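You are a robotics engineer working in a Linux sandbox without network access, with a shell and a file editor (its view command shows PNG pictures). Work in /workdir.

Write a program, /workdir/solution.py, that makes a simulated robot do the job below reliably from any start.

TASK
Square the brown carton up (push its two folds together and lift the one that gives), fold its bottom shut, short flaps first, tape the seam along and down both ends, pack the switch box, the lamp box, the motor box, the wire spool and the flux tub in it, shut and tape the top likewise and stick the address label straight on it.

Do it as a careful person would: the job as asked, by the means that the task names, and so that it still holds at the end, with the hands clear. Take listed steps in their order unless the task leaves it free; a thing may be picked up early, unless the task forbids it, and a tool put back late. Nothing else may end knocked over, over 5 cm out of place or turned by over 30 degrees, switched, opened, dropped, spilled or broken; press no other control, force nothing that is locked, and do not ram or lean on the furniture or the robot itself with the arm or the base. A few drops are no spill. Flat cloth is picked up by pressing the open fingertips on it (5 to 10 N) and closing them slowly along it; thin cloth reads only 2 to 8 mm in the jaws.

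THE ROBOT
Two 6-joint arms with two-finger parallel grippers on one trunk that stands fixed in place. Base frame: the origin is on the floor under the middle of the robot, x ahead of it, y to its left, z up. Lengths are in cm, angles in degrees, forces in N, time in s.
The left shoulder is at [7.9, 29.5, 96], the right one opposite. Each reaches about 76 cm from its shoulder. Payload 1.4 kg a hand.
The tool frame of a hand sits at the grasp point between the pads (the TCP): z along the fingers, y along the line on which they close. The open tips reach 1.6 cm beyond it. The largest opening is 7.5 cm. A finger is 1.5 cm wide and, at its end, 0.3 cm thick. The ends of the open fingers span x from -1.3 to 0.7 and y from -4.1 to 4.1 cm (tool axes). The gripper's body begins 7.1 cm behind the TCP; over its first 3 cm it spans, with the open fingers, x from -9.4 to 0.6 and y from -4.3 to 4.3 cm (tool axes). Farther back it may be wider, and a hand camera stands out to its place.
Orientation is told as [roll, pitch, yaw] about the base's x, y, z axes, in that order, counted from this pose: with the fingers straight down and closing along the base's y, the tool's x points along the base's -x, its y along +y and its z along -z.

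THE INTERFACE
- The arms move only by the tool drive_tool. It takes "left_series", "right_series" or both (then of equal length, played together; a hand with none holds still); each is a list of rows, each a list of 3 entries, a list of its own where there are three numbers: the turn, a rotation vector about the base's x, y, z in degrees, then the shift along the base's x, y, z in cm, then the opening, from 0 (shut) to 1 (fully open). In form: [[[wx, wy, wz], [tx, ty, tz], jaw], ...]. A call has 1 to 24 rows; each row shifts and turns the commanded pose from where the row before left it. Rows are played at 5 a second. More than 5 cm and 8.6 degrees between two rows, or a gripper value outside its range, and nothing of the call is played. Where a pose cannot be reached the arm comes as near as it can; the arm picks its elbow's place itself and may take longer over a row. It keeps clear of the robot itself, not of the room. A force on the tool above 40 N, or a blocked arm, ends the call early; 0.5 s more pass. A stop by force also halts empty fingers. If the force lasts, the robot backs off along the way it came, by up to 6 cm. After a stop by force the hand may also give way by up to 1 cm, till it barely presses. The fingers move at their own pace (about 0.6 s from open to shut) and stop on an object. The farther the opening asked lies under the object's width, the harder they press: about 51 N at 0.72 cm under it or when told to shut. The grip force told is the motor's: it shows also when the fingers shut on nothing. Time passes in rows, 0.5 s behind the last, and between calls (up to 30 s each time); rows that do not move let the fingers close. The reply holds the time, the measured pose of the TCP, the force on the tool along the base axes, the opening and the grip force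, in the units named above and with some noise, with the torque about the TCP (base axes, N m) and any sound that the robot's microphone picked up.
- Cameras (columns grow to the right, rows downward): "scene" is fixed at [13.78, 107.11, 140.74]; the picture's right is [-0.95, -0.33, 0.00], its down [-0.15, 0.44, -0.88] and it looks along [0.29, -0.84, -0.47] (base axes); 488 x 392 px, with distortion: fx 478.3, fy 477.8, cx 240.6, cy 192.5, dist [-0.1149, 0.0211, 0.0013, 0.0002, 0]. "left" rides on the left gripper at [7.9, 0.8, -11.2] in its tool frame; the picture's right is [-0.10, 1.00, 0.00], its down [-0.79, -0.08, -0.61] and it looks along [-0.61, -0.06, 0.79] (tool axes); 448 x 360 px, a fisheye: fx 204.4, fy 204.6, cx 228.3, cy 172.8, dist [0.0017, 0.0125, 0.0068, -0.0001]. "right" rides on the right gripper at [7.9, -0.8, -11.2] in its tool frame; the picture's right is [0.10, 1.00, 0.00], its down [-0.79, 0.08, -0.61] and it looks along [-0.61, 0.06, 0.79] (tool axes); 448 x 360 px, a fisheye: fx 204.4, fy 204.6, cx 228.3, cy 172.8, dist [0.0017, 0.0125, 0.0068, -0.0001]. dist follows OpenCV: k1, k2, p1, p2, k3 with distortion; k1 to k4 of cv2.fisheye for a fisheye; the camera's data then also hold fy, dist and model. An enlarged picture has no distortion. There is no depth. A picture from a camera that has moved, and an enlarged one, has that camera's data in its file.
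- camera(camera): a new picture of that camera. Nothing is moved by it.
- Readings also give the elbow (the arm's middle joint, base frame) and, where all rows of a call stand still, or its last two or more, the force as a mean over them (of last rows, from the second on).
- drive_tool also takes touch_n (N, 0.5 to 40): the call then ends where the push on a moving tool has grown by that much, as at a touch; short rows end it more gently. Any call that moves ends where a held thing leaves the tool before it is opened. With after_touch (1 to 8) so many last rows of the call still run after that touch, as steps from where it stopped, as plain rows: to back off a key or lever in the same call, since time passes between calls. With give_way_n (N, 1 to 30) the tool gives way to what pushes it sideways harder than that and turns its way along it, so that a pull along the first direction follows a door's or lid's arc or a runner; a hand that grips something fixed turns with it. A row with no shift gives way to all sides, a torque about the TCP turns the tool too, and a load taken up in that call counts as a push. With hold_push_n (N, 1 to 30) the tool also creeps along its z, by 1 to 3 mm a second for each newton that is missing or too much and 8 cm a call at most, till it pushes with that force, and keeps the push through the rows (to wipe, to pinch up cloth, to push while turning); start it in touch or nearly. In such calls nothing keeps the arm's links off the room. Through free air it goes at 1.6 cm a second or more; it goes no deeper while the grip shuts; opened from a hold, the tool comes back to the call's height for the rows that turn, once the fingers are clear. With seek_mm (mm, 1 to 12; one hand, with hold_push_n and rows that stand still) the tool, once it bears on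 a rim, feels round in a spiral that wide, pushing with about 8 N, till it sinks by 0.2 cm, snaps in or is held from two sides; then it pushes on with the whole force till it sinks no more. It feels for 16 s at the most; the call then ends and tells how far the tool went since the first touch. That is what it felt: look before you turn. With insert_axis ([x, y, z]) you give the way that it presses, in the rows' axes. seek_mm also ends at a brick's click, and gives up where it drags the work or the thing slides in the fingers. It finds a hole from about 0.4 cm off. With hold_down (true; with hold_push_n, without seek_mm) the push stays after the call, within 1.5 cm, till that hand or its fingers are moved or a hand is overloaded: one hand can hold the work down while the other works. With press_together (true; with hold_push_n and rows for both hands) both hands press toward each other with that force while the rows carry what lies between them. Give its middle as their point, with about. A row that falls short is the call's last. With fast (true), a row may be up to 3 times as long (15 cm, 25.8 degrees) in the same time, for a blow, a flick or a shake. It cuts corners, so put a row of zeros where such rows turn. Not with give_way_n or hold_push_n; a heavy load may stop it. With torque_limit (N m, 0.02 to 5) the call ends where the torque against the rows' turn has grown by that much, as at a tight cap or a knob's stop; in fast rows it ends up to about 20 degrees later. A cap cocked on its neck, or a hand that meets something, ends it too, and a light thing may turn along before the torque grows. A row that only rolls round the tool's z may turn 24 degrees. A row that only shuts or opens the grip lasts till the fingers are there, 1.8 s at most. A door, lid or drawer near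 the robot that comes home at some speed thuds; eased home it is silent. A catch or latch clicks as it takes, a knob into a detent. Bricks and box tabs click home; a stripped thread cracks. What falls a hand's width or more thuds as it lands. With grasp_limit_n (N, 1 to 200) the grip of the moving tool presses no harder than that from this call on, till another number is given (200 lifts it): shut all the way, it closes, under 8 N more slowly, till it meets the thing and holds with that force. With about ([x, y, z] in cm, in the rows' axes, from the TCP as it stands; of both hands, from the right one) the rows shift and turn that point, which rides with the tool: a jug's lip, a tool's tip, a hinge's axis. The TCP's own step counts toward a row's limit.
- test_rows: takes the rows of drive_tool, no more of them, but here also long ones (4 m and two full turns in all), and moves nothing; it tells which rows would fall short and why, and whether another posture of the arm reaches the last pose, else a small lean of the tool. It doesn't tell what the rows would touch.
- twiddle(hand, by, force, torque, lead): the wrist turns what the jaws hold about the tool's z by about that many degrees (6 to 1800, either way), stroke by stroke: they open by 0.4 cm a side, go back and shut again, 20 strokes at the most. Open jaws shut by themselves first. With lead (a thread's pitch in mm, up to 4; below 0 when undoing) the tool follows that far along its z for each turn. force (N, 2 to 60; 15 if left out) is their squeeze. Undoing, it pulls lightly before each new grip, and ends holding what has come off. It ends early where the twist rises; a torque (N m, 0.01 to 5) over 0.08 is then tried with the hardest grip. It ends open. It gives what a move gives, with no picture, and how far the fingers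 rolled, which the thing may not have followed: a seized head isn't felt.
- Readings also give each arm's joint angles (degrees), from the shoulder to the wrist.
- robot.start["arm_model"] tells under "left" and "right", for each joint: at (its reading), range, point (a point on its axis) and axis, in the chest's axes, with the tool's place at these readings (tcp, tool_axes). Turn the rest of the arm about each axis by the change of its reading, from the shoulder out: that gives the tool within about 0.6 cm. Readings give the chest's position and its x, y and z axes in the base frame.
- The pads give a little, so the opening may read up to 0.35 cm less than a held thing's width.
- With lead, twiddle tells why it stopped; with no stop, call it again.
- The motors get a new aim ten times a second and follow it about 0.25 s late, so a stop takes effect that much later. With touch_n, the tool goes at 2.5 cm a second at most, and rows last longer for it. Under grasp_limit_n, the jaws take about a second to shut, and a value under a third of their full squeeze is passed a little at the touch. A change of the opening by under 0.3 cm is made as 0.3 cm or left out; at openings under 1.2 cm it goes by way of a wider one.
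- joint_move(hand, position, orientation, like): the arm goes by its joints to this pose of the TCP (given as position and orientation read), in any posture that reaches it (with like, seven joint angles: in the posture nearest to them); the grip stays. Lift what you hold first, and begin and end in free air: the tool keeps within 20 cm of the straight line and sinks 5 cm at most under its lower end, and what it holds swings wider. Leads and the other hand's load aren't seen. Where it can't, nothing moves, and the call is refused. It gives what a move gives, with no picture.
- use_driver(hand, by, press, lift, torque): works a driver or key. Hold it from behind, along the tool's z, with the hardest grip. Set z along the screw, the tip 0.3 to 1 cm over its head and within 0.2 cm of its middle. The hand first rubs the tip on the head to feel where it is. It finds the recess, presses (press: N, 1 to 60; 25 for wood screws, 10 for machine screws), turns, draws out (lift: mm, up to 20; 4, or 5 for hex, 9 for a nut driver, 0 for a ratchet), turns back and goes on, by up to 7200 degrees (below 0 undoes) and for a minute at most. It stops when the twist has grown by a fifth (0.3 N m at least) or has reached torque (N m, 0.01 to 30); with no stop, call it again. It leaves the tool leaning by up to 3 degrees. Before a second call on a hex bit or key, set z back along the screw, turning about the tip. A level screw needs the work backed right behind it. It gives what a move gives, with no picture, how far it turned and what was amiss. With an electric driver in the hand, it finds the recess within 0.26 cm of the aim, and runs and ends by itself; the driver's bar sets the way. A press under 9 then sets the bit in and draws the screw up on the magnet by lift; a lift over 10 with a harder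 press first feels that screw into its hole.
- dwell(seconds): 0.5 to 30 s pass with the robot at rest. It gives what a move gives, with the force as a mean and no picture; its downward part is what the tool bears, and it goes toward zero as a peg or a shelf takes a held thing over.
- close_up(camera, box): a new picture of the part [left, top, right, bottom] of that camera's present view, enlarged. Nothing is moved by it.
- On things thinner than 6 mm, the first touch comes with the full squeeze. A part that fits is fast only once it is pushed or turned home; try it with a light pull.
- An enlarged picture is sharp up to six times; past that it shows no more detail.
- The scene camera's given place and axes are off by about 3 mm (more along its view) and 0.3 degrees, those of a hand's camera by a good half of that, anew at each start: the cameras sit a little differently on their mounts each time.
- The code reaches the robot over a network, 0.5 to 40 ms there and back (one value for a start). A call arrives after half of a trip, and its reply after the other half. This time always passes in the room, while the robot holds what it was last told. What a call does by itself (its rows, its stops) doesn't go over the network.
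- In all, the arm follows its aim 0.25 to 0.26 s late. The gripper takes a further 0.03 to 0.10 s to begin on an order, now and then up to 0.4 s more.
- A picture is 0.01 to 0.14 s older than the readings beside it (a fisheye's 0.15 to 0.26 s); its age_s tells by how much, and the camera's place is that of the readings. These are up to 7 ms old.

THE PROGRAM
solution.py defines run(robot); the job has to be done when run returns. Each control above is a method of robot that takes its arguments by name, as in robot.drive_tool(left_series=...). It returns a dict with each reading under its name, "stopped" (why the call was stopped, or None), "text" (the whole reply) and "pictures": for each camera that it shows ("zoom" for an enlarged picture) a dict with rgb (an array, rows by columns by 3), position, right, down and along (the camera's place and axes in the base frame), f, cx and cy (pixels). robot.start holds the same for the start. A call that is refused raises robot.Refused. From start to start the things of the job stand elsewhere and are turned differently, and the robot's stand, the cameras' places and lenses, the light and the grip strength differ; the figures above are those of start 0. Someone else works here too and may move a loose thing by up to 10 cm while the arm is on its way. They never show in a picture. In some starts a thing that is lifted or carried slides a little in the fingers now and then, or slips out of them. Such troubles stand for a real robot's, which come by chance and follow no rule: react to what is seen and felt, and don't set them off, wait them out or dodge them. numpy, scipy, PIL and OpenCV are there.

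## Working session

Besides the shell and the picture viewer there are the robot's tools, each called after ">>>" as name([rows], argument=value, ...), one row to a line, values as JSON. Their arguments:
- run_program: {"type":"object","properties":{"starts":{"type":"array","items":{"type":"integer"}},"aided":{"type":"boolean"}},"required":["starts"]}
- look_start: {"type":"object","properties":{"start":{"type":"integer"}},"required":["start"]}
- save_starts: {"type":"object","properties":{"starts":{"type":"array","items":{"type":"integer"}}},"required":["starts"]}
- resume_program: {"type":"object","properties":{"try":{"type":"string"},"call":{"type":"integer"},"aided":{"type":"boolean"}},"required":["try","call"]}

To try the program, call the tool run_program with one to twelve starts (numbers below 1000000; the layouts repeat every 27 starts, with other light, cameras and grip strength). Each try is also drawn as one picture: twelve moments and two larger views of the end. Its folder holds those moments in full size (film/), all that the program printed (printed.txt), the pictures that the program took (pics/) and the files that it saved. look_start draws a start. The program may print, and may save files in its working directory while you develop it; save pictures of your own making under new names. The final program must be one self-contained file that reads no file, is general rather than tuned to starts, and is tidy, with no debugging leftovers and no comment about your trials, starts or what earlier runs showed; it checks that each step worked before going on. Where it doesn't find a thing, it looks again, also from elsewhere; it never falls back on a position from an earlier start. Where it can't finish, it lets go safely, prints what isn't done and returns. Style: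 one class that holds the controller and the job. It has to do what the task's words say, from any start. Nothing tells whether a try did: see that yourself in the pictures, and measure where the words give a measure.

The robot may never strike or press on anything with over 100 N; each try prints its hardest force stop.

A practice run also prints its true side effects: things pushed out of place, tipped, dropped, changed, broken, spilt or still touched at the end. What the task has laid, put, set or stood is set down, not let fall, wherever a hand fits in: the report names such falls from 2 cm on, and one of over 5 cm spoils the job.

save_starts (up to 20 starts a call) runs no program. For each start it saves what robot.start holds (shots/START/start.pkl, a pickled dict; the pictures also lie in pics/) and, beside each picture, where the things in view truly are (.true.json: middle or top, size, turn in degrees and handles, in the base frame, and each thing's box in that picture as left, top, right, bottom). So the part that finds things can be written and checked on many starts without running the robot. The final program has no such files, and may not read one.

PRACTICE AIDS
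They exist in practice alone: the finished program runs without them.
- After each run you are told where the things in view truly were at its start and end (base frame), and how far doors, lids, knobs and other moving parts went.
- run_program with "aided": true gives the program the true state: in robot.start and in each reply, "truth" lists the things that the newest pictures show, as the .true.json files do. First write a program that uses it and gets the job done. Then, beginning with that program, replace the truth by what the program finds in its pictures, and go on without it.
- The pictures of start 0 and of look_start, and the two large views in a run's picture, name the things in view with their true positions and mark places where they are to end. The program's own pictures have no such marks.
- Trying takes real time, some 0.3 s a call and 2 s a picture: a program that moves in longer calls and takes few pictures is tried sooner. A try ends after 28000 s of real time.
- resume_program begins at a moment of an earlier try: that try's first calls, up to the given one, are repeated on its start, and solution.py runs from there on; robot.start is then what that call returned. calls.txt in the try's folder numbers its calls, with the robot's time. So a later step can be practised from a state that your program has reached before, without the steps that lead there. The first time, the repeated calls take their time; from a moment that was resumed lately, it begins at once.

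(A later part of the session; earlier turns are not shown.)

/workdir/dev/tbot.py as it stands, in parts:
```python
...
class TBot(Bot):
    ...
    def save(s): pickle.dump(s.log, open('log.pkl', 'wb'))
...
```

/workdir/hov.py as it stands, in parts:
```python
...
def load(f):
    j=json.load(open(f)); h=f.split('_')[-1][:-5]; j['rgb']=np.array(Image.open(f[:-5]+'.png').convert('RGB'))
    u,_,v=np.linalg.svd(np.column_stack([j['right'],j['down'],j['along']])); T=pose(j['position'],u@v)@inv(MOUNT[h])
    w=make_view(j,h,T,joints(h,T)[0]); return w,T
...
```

>>> run_program(starts=[21611,24312,27013,29715,32416,35117,37819,40520])

```text
start 21611: the program ran to its end; ended at 1399 s after 719 calls; force stops 0; side effects: none; picture: runs/131_start21611/film.png
truly, at the start (base frame, cm): brown carton middle [52.1, 18.1, 74.2], turned -100.0 degrees; switch box middle [48.9, 41.2, 75.6], turned -84.0 degrees; brown carton inside top [47.2, 19.0, 81.8], turned -100.0 degrees; lamp box middle [57.2, 45.5, 75.7], turned 5.0 degrees; motor box middle [57.1, 37.8, 76.1], turned 0.0 degrees; wire spool middle [41.2, 44.8, 75.8], turned 93.0 degrees; flux tub middle [41.8, 36.9, 76.3], turned -87.0 degrees; address label middle [50.0, -39.2, 81.5], turned -68.0 degrees; brown carton back bottom flap middle [40.2, 5.0, 75.1], turned to 0.0 degrees (shut 90.0, open 0.0); brown carton left bottom flap middle [43.8, 22.7, 74.8], turned to 0.0 degrees (shut 90.0, open 0.0); brown carton front bottom flap middle [42.9, 19.8, 74.2], turned to 0.0 degrees (shut 90.0, open 0.0); order tray middle [49.4, 41.3, 74.6], turned -87.0 degrees; brown carton back wall middle [49.4, 3.3, 75.1], turned to 178.0 degrees (shut 90.0, open 0.0); brown carton left wall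 middle [52.6, 21.0, 74.8], turned to 2.0 degrees (shut 90.0, open 0.0); brown carton back top flap middle [58.6, 1.7, 75.1], turned to 0.0 degrees (shut 90.0, open 0.0); blue tape gun middle [52.7, -15.5, 76.9], turned 5.0 degrees
truly, at the end (base frame, cm): brown carton middle [48.4, 11.4, 79.8], turned -29.0 degrees; address label middle [43.2, 0.7, 85.5], turned -118.0 degrees; order tray middle [49.4, 41.3, 74.6], turned -87.0 degrees; label feeder middle [53.5, -37.8, 77.7], turned -69.0 degrees; brown carton left top flap middle [39.0, 8.0, 84.9], turned to 91.0 degrees (shut 90.0, open 0.0); brown carton left wall middle [35.6, 9.6, 79.7], turned to 87.4 degrees (shut 90.0, open 0.0); brown carton front top flap middle [46.6, 8.1, 85.3], turned to 90.1 degrees (shut 90.0, open 0.0); blue tape gun middle [53.2, -15.9, 76.9], turned 6.0 degrees; brown carton back top flap middle [43.4, 1.0, 85.3], turned to 90.0 degrees (shut 90.0, open 0.0)
truly, parts that move: brown carton back bottom flap turns from 90 (shut) to 0 (open) degrees: 0 at the start, -15.3 to 90.4 on the way, 89.9 at the end; brown carton left bottom flap turns from 90 (shut) to 0 (open) degrees: 0 at the start, 0 to 154.8 on the way, 89.7 at the end; brown carton front bottom flap turns from 90 (shut) to 0 (open) degrees: 0 at the start, -3.1 to 90.3 on the way, 89.9 at the end; brown carton back wall turns from 90 (shut) to 0 (open) degrees: 178 at the start, 45 to 178 on the way, 92.6 at the end; brown carton left wall turns from 90 (shut) to 0 (open) degrees: 2 at the start, 2 to 135 on the way, 87.4 at the end; brown carton back top flap turns from 90 (shut) to 0 (open) degrees: 0 at the start, -1.1 to 90.4 on the way, 90 at the end; brown carton left top flap turns from 90 (shut) to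 0 (open) degrees: 0 at the start, -79.5 to 164 on the way, 91 at the end; brown carton front top flap turns from 90 (shut) to 0 (open) degrees: 0 at the start, -16.6 to 90.4 on the way, 90.1 at the end
The label sits 0 degrees off straight.
The carton is packed, taped and labelled.

start 24312: the program ran to its end; ended at 1310 s after 666 calls; force stops 0; side effects: none; picture: runs/131_start24312/film.png
truly, at the start (base frame, cm): brown carton middle [48.1, 15.9, 74.2], turned -91.0 degrees; switch box middle [49.5, 40.5, 75.6], turned -87.0 degrees; brown carton inside top [43.2, 15.9, 81.8], turned -91.0 degrees; lamp box middle [58.0, 44.3, 75.7], turned 2.0 degrees; motor box middle [57.5, 36.7, 76.1], turned -3.0 degrees; wire spool middle [42.0, 44.5, 75.8], turned 90.0 degrees; flux tub middle [42.2, 36.5, 76.3], turned -90.0 degrees; address label middle [57.8, -33.7, 81.5], turned -87.0 degrees; brown carton back bottom flap middle [38.5, 1.0, 75.1], turned to 0.0 degrees (shut 90.0, open 0.0); brown carton right bottom flap middle [38.9, -2.0, 74.4], turned to -0.0 degrees (shut 90.0, open 0.0); order tray middle [50.0, 40.5, 74.6], turned -90.0 degrees; brown carton front bottom flap middle [38.8, 16.0, 74.2], turned to 0.0 degrees (shut 90.0, open 0.0); brown carton back wall middle [47.9, 0.9, 75.1], turned to 178.0 degrees (shut 90.0, open 0.0); brown carton left bottom flap middle [39.2, 19.0, 74.8], turned to 0.0 degrees (shut 90.0, open 0.0); brown carton left wall middle [48.2, 18.9, 74.8], turned to 2.0 degrees (shut 90.0, open 0.0); blue tape gun middle [48.9, -16.9, 76.9], turned 1.0 degrees
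truly, at the end (base frame, cm): brown carton middle [48.1, 11.0, 79.7], turned -29.0 degrees; address label middle [42.6, 0.5, 85.5], turned -117.0 degrees; order tray middle [50.0, 40.5, 74.6], turned -90.0 degrees; brown carton left top flap middle [38.7, 7.6, 84.8], turned to 92.3 degrees (shut 90.0, open 0.0); brown carton left wall middle [35.3, 9.3, 79.7], turned to 87.4 degrees (shut 90.0, open 0.0); blue tape gun middle [48.0, -17.7, 76.9], turned 2.0 degrees; label feeder middle [61.6, -33.5, 77.7], turned -87.0 degrees; brown carton front top flap middle [46.3, 7.6, 85.3], turned to 90.1 degrees (shut 90.0, open 0.0)
truly, parts that move: brown carton back bottom flap turns from 90 (shut) to 0 (open) degrees: 0 at the start, -15 to 90.3 on the way, 90 at the end; brown carton right bottom flap turns from 90 (shut) to 0 (open) degrees: -0 at the start, -0 to 165 on the way, 89.7 at the end; brown carton front bottom flap turns from 90 (shut) to 0 (open) degrees: 0 at the start, -1.6 to 90.4 on the way, 90 at the end; brown carton back wall turns from 90 (shut) to 0 (open) degrees: 178 at the start, 45 to 178 on the way, 92.6 at the end; brown carton left bottom flap turns from 90 (shut) to 0 (open) degrees: 0 at the start, 0 to 157.3 on the way, 89.7 at the end; brown carton left wall turns from 90 (shut) to 0 (open) degrees: 2 at the start, 2 to 135 on the way, 87.4 at the end; brown carton left top flap turns from 90 (shut) to 0 (open) degrees: 0 at the start, -80.3 to 164.5 on the way, 92.3 at the end; brown carton front top flap turns from 90 (shut) to 0 (open) degrees: 0 at the start, -15.3 to 90.4 on the way, 90.1 at the end
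The label sits 2 degrees off straight.
The carton is packed, taped and labelled.

start 27013: the program ran to its end; ended at 1317 s after 673 calls; force stops 0; side effects: none; picture: runs/131_start27013/film.png
truly, at the start (base frame, cm): switch box middle [53.8, 46.5, 75.6], turned -89.0 degrees; brown carton inside top [49.4, 24.6, 81.8], turned -96.0 degrees; lamp box middle [62.4, 50.0, 75.7], turned 0.0 degrees; motor box middle [61.7, 42.4, 76.1], turned -5.0 degrees; wire spool middle [46.4, 50.8, 75.8], turned 88.0 degrees; flux tub middle [46.4, 42.8, 76.3], turned -92.0 degrees; address label middle [54.1, -31.6, 81.5], turned -70.0 degrees; brown carton back bottom flap middle [43.4, 10.1, 75.1], turned to 0.0 degrees (shut 90.0, open 0.0); brown carton back wall middle [52.7, 9.1, 75.1], turned to 178.0 degrees (shut 90.0, open 0.0); blue tape gun middle [52.5, -12.0, 76.9], turned 8.0 degrees; brown carton front bottom flap middle [45.0, 25.0, 74.2], turned to 0.0 degrees (shut 90.0, open 0.0); brown carton left bottom flap middle [45.7, 28.0, 74.8], turned to 0.0 degrees (shut 90.0, open 0.0); brown carton back top flap middle [62.0, 8.1, 75.1], turned to 0.0 degrees (shut 90.0, open 0.0); brown carton left wall middle [54.7, 27.0, 74.8], turned to 2.0 degrees (shut 90.0, open 0.0)
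truly, at the end (base frame, cm): brown carton middle [54.3, 16.8, 79.7], turned -31.0 degrees; address label middle [48.4, 6.9, 85.5], turned -120.0 degrees; brown carton left wall middle [41.4, 15.6, 79.7], turned to 87.5 degrees (shut 90.0, open 0.0); brown carton left top flap middle [44.8, 13.8, 84.8], turned to 92.0 degrees (shut 90.0, open 0.0); order tray middle [54.3, 46.5, 74.6], turned -92.0 degrees; label feeder middle [57.7, -30.3, 77.7], turned -70.0 degrees; brown carton front top flap middle [52.3, 13.6, 85.3], turned to 90.0 degrees (shut 90.0, open 0.0); brown carton back top flap middle [48.8, 6.7, 85.3], turned to 90.1 degrees (shut 90.0, open 0.0); blue tape gun middle [52.3, -12.0, 76.9], turned 7.0 degrees
truly, parts that move: brown carton back bottom flap turns from 90 (shut) to 0 (open) degrees: 0 at the start, -10.8 to 90.5 on the way, 90 at the end; brown carton back wall turns from 90 (shut) to 0 (open) degrees: 178 at the start, 45 to 178 on the way, 92.5 at the end; brown carton front bottom flap turns from 90 (shut) to 0 (open) degrees: 0 at the start, -1.5 to 90.4 on the way, 90 at the end; brown carton left bottom flap turns from 90 (shut) to 0 (open) degrees: 0 at the start, 0 to 153.5 on the way, 89.7 at the end; brown carton back top flap turns from 90 (shut) to 0 (open) degrees: 0 at the start, -1.1 to 90.4 on the way, 90.1 at the end; brown carton left wall turns from 90 (shut) to 0 (open) degrees: 2 at the start, 2 to 135 on the way, 87.5 at the end; brown carton left top flap turns from 90 (shut) to 0 (open) degrees: 0 at the start, -80.2 to 164.6 on the way, 92 at the end; brown carton right wall turns from 90 (shut) to 0 (open) degrees: 2 at the start, 2 to 93.9 on the way, 87.5 at the end
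The label sits 1 degrees off straight.
The carton is packed, taped and labelled.

start 29715: the program ran to its end; ended at 1324 s after 672 calls; force stops 0; side effects: none; picture: runs/131_start29715/film.png
truly, at the start (base frame, cm): switch box middle [43.1, 42.3, 75.6], turned 174.0 degrees; brown carton inside top [48.3, 15.9, 81.8], turned -87.0 degrees; lamp box middle [45.4, 33.3, 75.7], turned -97.0 degrees; motor box middle [38.0, 35.0, 76.1], turned -102.0 degrees; wire spool middle [48.2, 49.1, 75.8], turned -9.0 degrees; flux tub middle [40.3, 50.2, 76.3], turned 171.0 degrees; address label middle [52.5, -38.1, 81.5], turned -73.0 degrees; brown carton back bottom flap middle [44.7, 0.7, 75.1], turned to 0.0 degrees (shut 90.0, open 0.0); brown carton front bottom flap middle [43.9, 15.7, 74.2], turned to 0.0 degrees (shut 90.0, open 0.0); brown carton left bottom flap middle [44.2, 18.7, 74.8], turned to 0.0 degrees (shut 90.0, open 0.0); brown carton back wall middle [54.0, 1.2, 75.1], turned to 178.0 degrees (shut 90.0, open 0.0); order tray middle [43.0, 41.8, 74.6], turned 171.0 degrees; brown carton left wall middle [53.1, 19.2, 74.8], turned to 2.0 degrees (shut 90.0, open 0.0); blue tape gun middle [53.3, -16.5, 76.9], turned 4.0 degrees; brown carton back top flap middle [63.4, 1.7, 75.1], turned to 0.0 degrees (shut 90.0, open 0.0); brown carton left top flap middle [62.1, 19.6, 74.8], turned to 0.0 degrees (shut 90.0, open 0.0)
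truly, at the end (base frame, cm): brown carton middle [50.7, 11.0, 79.7], turned -32.0 degrees; address label middle [44.4, 0.2, 85.5], turned -121.0 degrees; order tray middle [43.0, 41.8, 74.6], turned 171.0 degrees; label feeder middle [56.1, -37.0, 77.7], turned -73.0 degrees; brown carton left wall middle [37.8, 10.0, 79.7], turned to 87.4 degrees (shut 90.0, open 0.0); brown carton left top flap middle [41.1, 8.1, 84.7], turned to 93.3 degrees (shut 90.0, open 0.0); blue tape gun middle [51.8, -16.9, 76.9], turned 4.0 degrees; brown carton front top flap middle [48.7, 7.7, 85.3], turned to 90.1 degrees (shut 90.0, open 0.0)
truly, parts that move: brown carton back bottom flap turns from 90 (shut) to 0 (open) degrees: 0 at the start, -14.7 to 90.3 on the way, 90 at the end; brown carton front bottom flap turns from 90 (shut) to 0 (open) degrees: 0 at the start, -1.3 to 90.4 on the way, 90 at the end; brown carton left bottom flap turns from 90 (shut) to 0 (open) degrees: 0 at the start, 0 to 153.2 on the way, 89.7 at the end; brown carton back wall turns from 90 (shut) to 0 (open) degrees: 178 at the start, 45 to 178 on the way, 92.6 at the end; brown carton left wall turns from 90 (shut) to 0 (open) degrees: 2 at the start, 2 to 135 on the way, 87.4 at the end; brown carton back top flap turns from 90 (shut) to 0 (open) degrees: 0 at the start, -0.1 to 90.4 on the way, 90.1 at the end; brown carton left top flap turns from 90 (shut) to 0 (open) degrees: 0 at the start, -81.1 to 166.4 on the way, 93.3 at the end; brown carton right bottom flap turns from 90 (shut) to 0 (open) degrees: -0 at the start, -0 to 168.6 on the way, 89.7 at the end
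The label sits 2 degrees off straight.
The carton is packed, taped and labelled.

start 32416: the program ran to its end; ended at 1363 s after 714 calls; force stops 0; side effects: none; picture: runs/131_start32416/film.png
truly, at the start (base frame, cm): brown carton middle [49.9, 11.6, 74.2], turned -88.0 degrees; switch box middle [48.2, 35.8, 75.6], turned -81.0 degrees; brown carton inside top [44.9, 11.5, 81.8], turned -88.0 degrees; lamp box middle [56.3, 40.4, 75.7], turned 8.0 degrees; motor box middle [56.5, 32.8, 76.1], turned 3.0 degrees; wire spool middle [40.3, 39.0, 75.8], turned 96.0 degrees; flux tub middle [41.3, 31.1, 76.3], turned -84.0 degrees; address label middle [55.1, -42.1, 81.5], turned -103.0 degrees; brown carton back bottom flap middle [41.0, -3.7, 75.1], turned to 0.0 degrees (shut 90.0, open 0.0); brown carton right bottom flap middle [41.5, -6.7, 74.4], turned to -0.0 degrees (shut 90.0, open 0.0); brown carton front bottom flap middle [40.5, 11.3, 74.2], turned to 0.0 degrees (shut 90.0, open 0.0); brown carton left bottom flap middle [40.8, 14.3, 74.8], turned to 0.0 degrees (shut 90.0, open 0.0); brown carton back wall middle [50.4, -3.3, 75.1], turned to 178.0 degrees (shut 90.0, open 0.0); brown carton left wall middle [49.8, 14.6, 74.8], turned to 2.0 degrees (shut 90.0, open 0.0); brown carton back top flap middle [59.8, -3.0, 75.1], turned to 0.0 degrees (shut 90.0, open 0.0); blue tape gun middle [49.8, -27.3, 76.9], turned 2.0 degrees
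truly, at the end (base frame, cm): brown carton middle [47.4, 6.3, 79.7], turned -34.0 degrees; address label middle [40.5, -3.6, 85.5], turned -123.0 degrees; order tray middle [48.7, 35.8, 74.6], turned -84.0 degrees; blue tape gun middle [49.2, -28.0, 76.9], turned 5.0 degrees; label feeder middle [58.8, -42.9, 77.7], turned -103.0 degrees; brown carton left wall middle [34.5, 5.8, 79.7], turned to 87.4 degrees (shut 90.0, open 0.0); brown carton back wall middle [39.3, -6.7, 79.7], turned to 92.6 degrees (shut 90.0, open 0.0); brown carton left top flap middle [37.7, 3.8, 84.6], turned to 94.8 degrees (shut 90.0, open 0.0); brown carton back top flap middle [41.4, -3.6, 85.3], turned to 90.1 degrees (shut 90.0, open 0.0); brown carton front top flap middle [45.2, 3.2, 85.3], turned to 90.0 degrees (shut 90.0, open 0.0); brown carton right top flap middle [48.9, -4.2, 84.9], turned to 89.9 degrees (shut 90.0, open 0.0); orange t-shirt middle [63.9, 59.7, 77.1], its own corners (two of the hem, then the upper outer ends) [[67.1, 60.8, 74.9], [64.5, 61.5, 74.1], [58.1, 68.3, 74.1], [66.6, 49.7, 74.2]], the middle of its top edge [59.5, 58.0, 74.2], 21% lying open
truly, parts that move: brown carton back bottom flap turns from 90 (shut) to 0 (open) degrees: 0 at the start, -14 to 90.3 on the way, 90 at the end; brown carton right bottom flap turns from 90 (shut) to 0 (open) degrees: -0 at the start, -0 to 157.1 on the way, 89.7 at the end; brown carton front bottom flap turns from 90 (shut) to 0 (open) degrees: 0 at the start, -3.1 to 90.3 on the way, 90 at the end; brown carton left bottom flap turns from 90 (shut) to 0 (open) degrees: 0 at the start, 0 to 157.5 on the way, 89.7 at the end; brown carton back wall turns from 90 (shut) to 0 (open) degrees: 178 at the start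, 45 to 178 on the way, 92.6 at the end; brown carton left wall turns from 90 (shut) to 0 (open) degrees: 2 at the start, 2 to 135 on the way, 87.4 at the end; brown carton back top flap turns from 90 (shut) to 0 (open) degrees: 0 at the start, -1.8 to 90.4 on the way, 90.1 at the end; brown carton left top flap turns from 90 (shut) to 0 (open) degrees: 0 at the start, -82.7 to 169.1 on the way, 94.8 at the end
Trouble in taping the bottom: the tape gun has turned in the fingers.
While letting go: the tape gun has turned in the fingers.
Trouble in taping the bottom: the tape gun has turned in the fingers.
The label sits 1 degrees off straight.
The carton is packed, taped and labelled.

start 35117: the program ran to its end; ended at 1363 s after 690 calls; force stops 0; side effects: none; picture: runs/131_start35117/film.png
truly, at the start (base frame, cm): brown carton middle [40.2, 13.4, 74.2], turned -90.0 degrees; switch box middle [39.5, 35.5, 75.6], turned -87.0 degrees; brown carton inside top [35.2, 13.4, 81.8], turned -90.0 degrees; lamp box middle [48.0, 39.3, 75.7], turned 2.0 degrees; motor box middle [47.5, 31.7, 76.1], turned -3.0 degrees; wire spool middle [32.0, 39.5, 75.8], turned 90.0 degrees; flux tub middle [32.2, 31.5, 76.3], turned -90.0 degrees; address label middle [45.4, -39.9, 81.5], turned -118.0 degrees; label feeder middle [48.8, -41.7, 77.7], turned -118.0 degrees; blue tape gun middle [39.5, -20.8, 76.9], turned 4.0 degrees; brown carton right bottom flap middle [31.2, -4.6, 74.4], turned to -0.0 degrees (shut 90.0, open 0.0); orange t-shirt middle [53.9, 59.7, 77.1], its own corners (two of the hem, then the upper outer ends) [[57.1, 60.8, 74.9], [54.5, 61.5, 74.1], [48.1, 68.3, 74.1], [56.6, 49.7, 74.2]], the middle of its top edge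 [49.5, 58.0, 74.2], 21% lying open; brown carton right wall middle [40.2, -4.6, 74.4], turned to 2.0 degrees (shut 90.0, open 0.0); order tray middle [40.0, 35.5, 74.6], turned -90.0 degrees; brown carton back bottom flap middle [30.8, -1.6, 75.1], turned to 0.0 degrees (shut 90.0, open 0.0); brown carton back wall middle [40.2, -1.5, 75.1], turned to 178.0 degrees (shut 90.0, open 0.0)
truly, at the end (base frame, cm): brown carton middle [45.6, 7.4, 79.7], turned -23.0 degrees; address label middle [41.3, -4.0, 85.5], turned -112.0 degrees; order tray middle [40.0, 35.5, 74.6], turned -90.0 degrees; label feeder middle [48.8, -41.7, 77.7], turned -118.0 degrees; blue tape gun middle [37.8, -21.7, 76.9], turned 4.0 degrees; orange t-shirt middle [53.9, 59.7, 77.1], its own corners (two of the hem, then the upper outer ends) [[57.1, 60.8, 74.9], [54.5, 61.5, 74.1], [48.1, 68.3, 74.1], [56.6, 49.7, 74.2]], the middle of its top edge [49.5, 58.0, 74.2], 21% lying open; brown carton back wall middle [40.2, -7.0, 79.7], turned to 92.6 degrees (shut 90.0, open 0.0); brown carton left top flap middle [36.6, 3.0, 84.7], turned to 92.5 degrees (shut 90.0, open 0.0); brown carton left wall middle [33.1, 4.4, 79.7], turned to 87.4 degrees (shut 90.0, open 0.0); brown carton back top flap middle [41.7, -3.5, 85.3], turned to 90.1 degrees (shut 90.0, open 0.0); brown carton front top flap middle [44.1, 3.9, 85.3], turned to 90.1 degrees (shut 90.0, open 0.0)
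truly, parts that move: brown carton right bottom flap turns from 90 (shut) to 0 (open) degrees: -0 at the start, -0 to 167.3 on the way, 89.7 at the end; brown carton right wall turns from 90 (shut) to 0 (open) degrees: 2 at the start, 2 to 93.1 on the way, 87.4 at the end; brown carton back bottom flap turns from 90 (shut) to 0 (open) degrees: 0 at the start, -15.5 to 90.4 on the way, 90 at the end; brown carton back wall turns from 90 (shut) to 0 (open) degrees: 178 at the start, 45 to 178 on the way, 92.6 at the end; brown carton left bottom flap turns from 90 (shut) to 0 (open) degrees: 0 at the start, 0 to 155.4 on the way, 89.7 at the end; brown carton left wall turns from 90 (shut) to 0 (open) degrees: 2 at the start, 2 to 135 on the way, 87.4 at the end; brown carton front bottom flap turns from 90 (shut) to 0 (open) degrees: 0 at the start, -1.9 to 90.3 on the way, 90 at the end; brown carton left top flap turns from 90 (shut) to 0 (open) degrees: 0 at the start, -81.2 to 163.1 on the way, 92.5 at the end
The label sits 1 degrees off straight.
The carton is packed, taped and labelled.

start 37819: the program ran to its end; ended at 1325 s after 676 calls; force stops 0; side effects: none; picture: runs/131_start37819/film.png
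truly, at the start (base frame, cm): brown carton middle [46.9, 16.7, 74.2], turned -97.0 degrees; switch box middle [44.5, 40.5, 75.6], turned -87.0 degrees; brown carton inside top [42.0, 17.4, 81.8], turned -97.0 degrees; lamp box middle [53.0, 44.3, 75.7], turned 2.0 degrees; motor box middle [52.5, 36.7, 76.1], turned -3.0 degrees; wire spool middle [37.0, 44.5, 75.8], turned 90.0 degrees; flux tub middle [37.2, 36.5, 76.3], turned -90.0 degrees; address label middle [48.4, -33.4, 81.5], turned -90.0 degrees; brown carton back bottom flap middle [35.7, 3.1, 75.1], turned to 0.0 degrees (shut 90.0, open 0.0); order tray middle [45.0, 40.5, 74.6], turned -90.0 degrees; brown carton left bottom flap middle [38.4, 20.9, 74.8], turned to 0.0 degrees (shut 90.0, open 0.0); brown carton back wall middle [45.0, 1.9, 75.1], turned to 178.0 degrees (shut 90.0, open 0.0); brown carton front bottom flap middle [37.6, 17.9, 74.2], turned to 0.0 degrees (shut 90.0, open 0.0); brown carton left wall middle [47.3, 19.7, 74.8], turned to 2.0 degrees (shut 90.0, open 0.0); blue tape gun middle [41.9, -16.2, 76.9], turned 0.0 degrees; brown carton back top flap middle [54.3, 0.7, 75.1], turned to 0.0 degrees (shut 90.0, open 0.0)
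truly, at the end (base frame, cm): brown carton middle [49.9, 11.6, 79.7], turned -30.0 degrees; address label middle [44.3, 0.6, 85.5], turned -119.0 degrees; order tray middle [45.0, 40.5, 74.6], turned -90.0 degrees; label feeder middle [52.2, -33.5, 77.7], turned -90.0 degrees; blue tape gun middle [40.0, -17.4, 76.9], turned 1.0 degrees; brown carton left wall middle [37.0, 10.1, 79.7], turned to 87.4 degrees (shut 90.0, open 0.0); brown carton left top flap middle [40.5, 8.3, 84.8], turned to 91.6 degrees (shut 90.0, open 0.0); brown carton front top flap middle [48.0, 8.3, 85.3], turned to 90.1 degrees (shut 90.0, open 0.0); orange t-shirt middle [58.9, 64.7, 77.1], its own corners (two of the hem, then the upper outer ends) [[62.1, 65.8, 74.9], [59.5, 66.5, 74.1], [53.1, 73.3, 74.1], [61.6, 54.7, 74.2]], the middle of its top edge [54.5, 63.0, 74.2], 21% lying open
truly, parts that move: brown carton back bottom flap turns from 90 (shut) to 0 (open) degrees: 0 at the start, -14.4 to 90.4 on the way, 90 at the end; brown carton left bottom flap turns from 90 (shut) to 0 (open) degrees: 0 at the start, 0 to 156.2 on the way, 89.7 at the end; brown carton back wall turns from 90 (shut) to 0 (open) degrees: 178 at the start, 45 to 178 on the way, 92.6 at the end; brown carton front bottom flap turns from 90 (shut) to 0 (open) degrees: 0 at the start, -2.6 to 90.4 on the way, 90 at the end; brown carton left wall turns from 90 (shut) to 0 (open) degrees: 2 at the start, 2 to 135 on the way, 87.4 at the end; brown carton back top flap turns from 90 (shut) to 0 (open) degrees: 0 at the start, -1.3 to 90.4 on the way, 90.1 at the end; brown carton left top flap turns from 90 (shut) to 0 (open) degrees: 0 at the start, -82.6 to 162.2 on the way, 91.6 at the end; brown carton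 front top flap turns from 90 (shut) to 0 (open) degrees: 0 at the start, -15.9 to 90.4 on the way, 90.1 at the end
The label sits 0 degrees off straight.
The carton is packed, taped and labelled.

start 40520: the program ran to its end; ended at 973 s after 478 calls; force stops 1, the hardest at 40 N; side effects: none; picture: runs/131_start40520/film.png
truly, at the start (base frame, cm): brown carton middle [42.2, 5.7, 74.2], turned -92.0 degrees; switch box middle [44.5, 30.5, 75.6], turned -87.0 degrees; brown carton inside top [37.2, 5.9, 81.8], turned -92.0 degrees; lamp box middle [53.0, 34.3, 75.7], turned 2.0 degrees; motor box middle [52.5, 26.7, 76.1], turned -3.0 degrees; wire spool middle [37.0, 34.5, 75.8], turned 90.0 degrees; flux tub middle [37.2, 26.5, 76.3], turned -90.0 degrees; address label middle [43.7, -45.9, 81.5], turned -112.0 degrees; brown carton back bottom flap middle [32.2, -8.9, 75.1], turned to 0.0 degrees (shut 90.0, open 0.0); brown carton front bottom flap middle [32.8, 6.1, 74.2], turned to 0.0 degrees (shut 90.0, open 0.0); brown carton back wall middle [41.6, -9.3, 75.1], turned to 178.0 degrees (shut 90.0, open 0.0); brown carton left bottom flap middle [33.3, 9.1, 74.8], turned to 0.0 degrees (shut 90.0, open 0.0); order tray middle [45.0, 30.5, 74.6], turned -90.0 degrees; brown carton left wall middle [42.3, 8.7, 74.8], turned to 2.0 degrees (shut 90.0, open 0.0); brown carton back top flap middle [51.0, -9.6, 75.1], turned to 0.0 degrees (shut 90.0, open 0.0); brown carton left top flap middle [51.3, 8.4, 74.8], turned to 0.0 degrees (shut 90.0, open 0.0)
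truly, at the end (base frame, cm): brown carton middle [46.7, 7.2, 79.7], turned -34.0 degrees; switch box middle [41.9, 34.4, 76.2], turned -103.0 degrees; lamp box middle [53.0, 34.3, 75.7], turned 2.0 degrees; motor box middle [52.5, 26.7, 76.1], turned -3.0 degrees; address label middle [43.7, -45.9, 81.5], turned -112.0 degrees; label feeder middle [47.2, -47.4, 77.7], turned -112.0 degrees; blue tape gun middle [29.1, -61.5, 76.9], turned 7.0 degrees; order tray middle [45.0, 30.5, 74.6], turned -90.0 degrees; brown carton left top flap middle [31.7, 7.9, 87.9], turned to -39.3 degrees (shut 90.0, open 0.0); brown carton back top flap middle [38.6, -5.8, 89.1], turned to 1.0 degrees (shut 90.0, open 0.0); orange t-shirt middle [58.9, 54.7, 77.1], its own corners (two of the hem, then the upper outer ends) [[62.1, 55.8, 74.9], [59.5, 56.5, 74.1], [53.1, 63.3, 74.1], [61.6, 44.7, 74.2]], the middle of its top edge [54.5, 53.0, 74.2], 21% lying open; brown carton front top flap middle [46.7, 7.1, 89.1], turned to 0.8 degrees (shut 90.0, open 0.0); brown carton left wall middle [33.8, 6.7, 79.7], turned to 87.4 degrees (shut 90.0, open 0.0); brown carton back wall middle [38.6, -5.9, 79.7], turned to 92.6 degrees (shut 90.0, open 0.0); brown carton right top flap middle [53.6, -6.6, 87.8], turned to -39.8 degrees (shut 90.0, open 0.0)
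truly, parts that move: brown carton back bottom flap turns from 90 (shut) to 0 (open) degrees: 0 at the start, -14.2 to 90.4 on the way, 90 at the end; brown carton front bottom flap turns from 90 (shut) to 0 (open) degrees: 0 at the start, -1.7 to 90.4 on the way, 90.2 at the end; brown carton back wall turns from 90 (shut) to 0 (open) degrees: 178 at the start, 45 to 178 on the way, 92.6 at the end; brown carton left bottom flap turns from 90 (shut) to 0 (open) degrees: 0 at the start, 0 to 155.9 on the way, 89.9 at the end; brown carton left wall turns from 90 (shut) to 0 (open) degrees: 2 at the start, 2 to 135 on the way, 87.4 at the end; brown carton back top flap turns from 90 (shut) to 0 (open) degrees: 0 at the start, -1.9 to 1.2 on the way, 1 at the end; brown carton left top flap turns from 90 (shut) to 0 (open) degrees: 0 at the start, -80.8 to 0 on the way, -39.3 at the end; brown carton front top flap turns from 90 (shut) to 0 (open) degrees: 0 at the start, -14.9 to 2.6 on the way, 0.8 at the end
Trouble in packing the switch box: an arm was stopped: stopped in row 1 (left hand): the force on the tool passed its limit at 40 N (the readings are from after the stop); the commanded pose is now the measured one.
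Trouble in packing the switch box: the switch box is not to be seen.
Trouble in packing the switch box: the switch box is not to be seen.
Trouble in packing the switch box: the switch box is not to be seen.
Not done: packing the switch box, packing the motor box, packing the lamp box, folding the short flaps of the top, folding the long flaps of the top, taping the top, sticking the label on, pressing it down, putting the gun back, taking the hands away.
```

```bash
cd /workdir && awk '$2>800' runs/131_start40520/calls.txt | awk '{printf "%s:%s:%s ", $1,$2,substr($4,1,3)} END{print ""}'; python - <<'E'
from PIL import Image,ImageDraw
import json,glob
F=[f for f in sorted(glob.glob('runs/131_start40520/pics/*.png'))][-22:-6]
M=Image.new('RGB',(336*4,270*4))
for i,f in enumerate(F):
    im=Image.open(f).convert('RGB').resize((336,270),Image.LANCZOS); ImageDraw.Draw(im).text((3,3),f.split('/')[-1]+str([round(v,1) for v in json.load(open(f[:-4]+'.json'))['position']]),fill='yellow'); M.paste(im,(336*(i%4),270*(i//4)))
M.save('m3.png')
E
sed -n '/    def free_hand/,/    def work/p' final.py; sed -n '/^SIZES/,/^def search/p' final.py | head -120
```

```text
397:800.2:dri 398:804.5:dri 399:805.2:joi 400:806.2:dwe 401:807.0:joi 402:808.5:dri 403:809.8:dri 404:810.8:dwe 405:811.6:joi 406:813.1:dri 407:814.4:dri 408:818.4:dri 409:820.0:dri 410:823.8:dri 411:823.8:cam 412:829.3:dri 413:830.2:dri 414:830.3:cam 415:841.1:dri 416:842.0:dri 417:846.8:dri 418:846.9:cam 419:849.8:dri 420:849.9:cam 421:854.2:dri 422:854.2:cam 423:855.7:dwe 424:856.4:joi 425:857.8:dri 426:859.1:dri 427:860.1:dwe 428:860.8:joi 429:862.2:dri 430:863.5:dri 431:866.9:dri 432:868.4:dri 433:872.4:dri 434:872.4:cam 435:878.0:dri 436:879.5:dri 437:879.5:cam 438:892.2:dri 439:893.7:dri 440:898.6:dri 441:898.6:cam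 442:901.8:dri 443:901.8:cam 444:906.1:dri 445:906.2:cam 446:907.9:dwe 447:908.7:joi 448:910.0:dri 449:911.3:dri 450:912.4:dwe 451:913.1:joi 452:914.4:dri 453:915.7:dri 454:919.1:dri 455:920.7:dri 456:924.5:dri 457:924.5:cam 458:930.1:dri 459:931.6:dri 460:931.7:cam 461:944.2:dri 462:945.7:dri 463:950.6:dri 464:950.6:cam 465:953.8:dri 466:953.8:cam 467:958.3:dri 468:958.3:cam 469:960.0:dwe 470:960.7:joi 471:962.0:dri 472:963.4:dri 473:964.4:dwe 474:965.1:joi 475:966.5:dri 476:967.8:dri 477:971.2:dri 478:972.7:dri 
    def free_hand(self, hand):
        """After a mishap: sets down what the hand carries, or notes where it was lost, and takes the hand away."""
        self.call('dwell', seconds=.5)
        self.settle(hand, self.bearing(hand, self.read(hand)))
        T, empty = self.tool(hand), self.jaw[hand] > 0 or self.width(hand) < 1.5
        if hand == 'right' and self.grasp is not None:
            if not empty:
                self.check_gun()
                self.rise(hand)
                return self.put_gun(self.gun_spot)
            self.places['tape gun'], self.grasp = flat(*place_of(T @ inv(self.grasp))), None
        elif hand == 'right' and self.label_grasp is not None:
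            return self.nudge(hand, 6 * Z, .7)
        elif hand == 'left' and self.held:
            name, self.held, self.lost_at = self.held, None, flat(*place_of(T), TABLE + .2)
            if not empty:
                self.rise(hand)
                return self.put_in(name, np.degrees(np.arcsin(norm(T[:2, 2]))), self.width(hand))
        self.load[hand] = NO_LOAD
        self.grip(hand, max(self.jaw[hand], .35))
        self.drive({hand: shifted(T @ pose(-3 * Z), 2 * Z)}, 1.5)

    def let_go(self):
        for action in (self.free_hand, self.retire):
            for hand in HANDS:
                try:
                    action(hand)
                except Exception as trouble:
                    print('While letting go: %s.' % trouble)

    def attempt(self, text, step):
        for again in range(4):
            try:
                if again and self.box and 'flat carton' not in self.places:
                    self.measure_carton((L, R, N, F) if self.box.numbers[4:].min() < 80 else (), 2)
                step()
                return True
            except Exception as trouble:
                print('Trouble in %s: %s.' % (text, trouble))
                self.let_go()
        return False

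    def work(self):
SIZES = {'switch box': (7, 3.6, 2.4), 'lamp box': (6, 3.8, 2.6), 'motor box': (5.6, 4, 3.4), 'wire spool': (4.6, 4.6, 2.8), 'flux tub': (3.8, 3.8, 3.8)}
BOARD_FACE = turn(1, -54)
THINGS = {
    'switch box': small_box(SIZES['switch box'], 'red'),
    'lamp box': small_box(SIZES['lamp box'], 'yellow'),
    'motor box': small_box(SIZES['motor box'], 'green'),
    'wire spool': small_drum(SIZES['wire spool'], 'white', (2.3, .55)),
    'flux tub': small_drum(SIZES['flux tub'], 'orange', (1.9,)),
    'flat carton': thing(.9, [oblong(-2.7, 17.8, y * 5.6, y * 13.1, 1, 1.5) for y in (-1, 1)] + [oblong(-17.7, -3.35, y * 5.2, y * 12.8, .8, 1.5) for y in (-1, 1)]
                         + [line([x, y * 5.6, 1.1], [x, y * 12.7, 1.1], 12) for x in (-3.35, -2.7) for y in (-1, 1)]
                         + [line([x, -5.5, .6], [x, 5.5, .6], 8) for x in (-18, 18)],
                         [('card', patch(-16, 16, -11, 11, .7))], [block(-18, 18, -13.1, 13.1, 0, 1.2)], np.arange(-180, 180, 3), .3, .4),
    'tray': thing(1, [oblong(-8.5, 8.5, -13, 13, 1.2)], [('steel', oblong(-7.5, 7.5, -12, 12, .6)[:, :3])], [block(-8.5, 8.5, -13, 13, 0, 1.2)],
                  np.arange(-180, 0, 4), .3, .4),
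    'tape gun': thing(5.2, [circle(3.6, 1, 5.45, 5.4, 30), circle(3.6, 1, 5.45, 3.75), oblong(-15.35, -2.35, -2.8, -.6, 4.4, .7), circle(13.8, -4.9, 5.4, 1.3, 8)],
                      [('blue', np.vstack([patch(2, 5, -.5, 2.5, 5.4), patch(-14, -3, -2, -1.4, 4.4)])), ('orange', circle(3.6, 1, 5.4, 4.6)[:, :3])],
                      [block(-15.4, -2, -3.1, -.3, 0, 4.6), block(-2, 9, -4.5, 6.4, 0, 5.8), block(9, 15.4, -6.3, 1, 0, 5.8)], np.arange(-180, 180, 4), .3, .45),
    'label': thing(7.5, [oblong(-4.5, 4.5, -2.8, 2.8, 7.5, .5), oblong(-1.3, 9.3, -5.9, 5.9, 7.5, 2)],
                   [('white', oblong(-4.2, 4.2, -2.5, 2.5, 7.5)[:, :3]), ('dark', outline([(0, 4.5, 7.5), (7, 4.5, 7.5), (7, -4.5, 7.5), (0, -4.5, 7.5)], 1, False)[:, :3])],
                   [block(-2.1, 9.7, -6, 6, 0, 7.5)], np.arange(-180, 180, 4), .25, .45),
    'board': thing(.2, [line([0, -21, .2], [0, 21, .2], 40)], [('steel', patch(.6, 2.5, -20, 20, .2)), ('wood', patch(-1.5, -.6, -20, 20, .2))],
                   [(BOARD_FACE @ pose([15, 0, -2]), np.array([15, 21.5, 2.2]))], np.arange(-45, 46, 3), .3, .3)}


def search(plan, kind):
```

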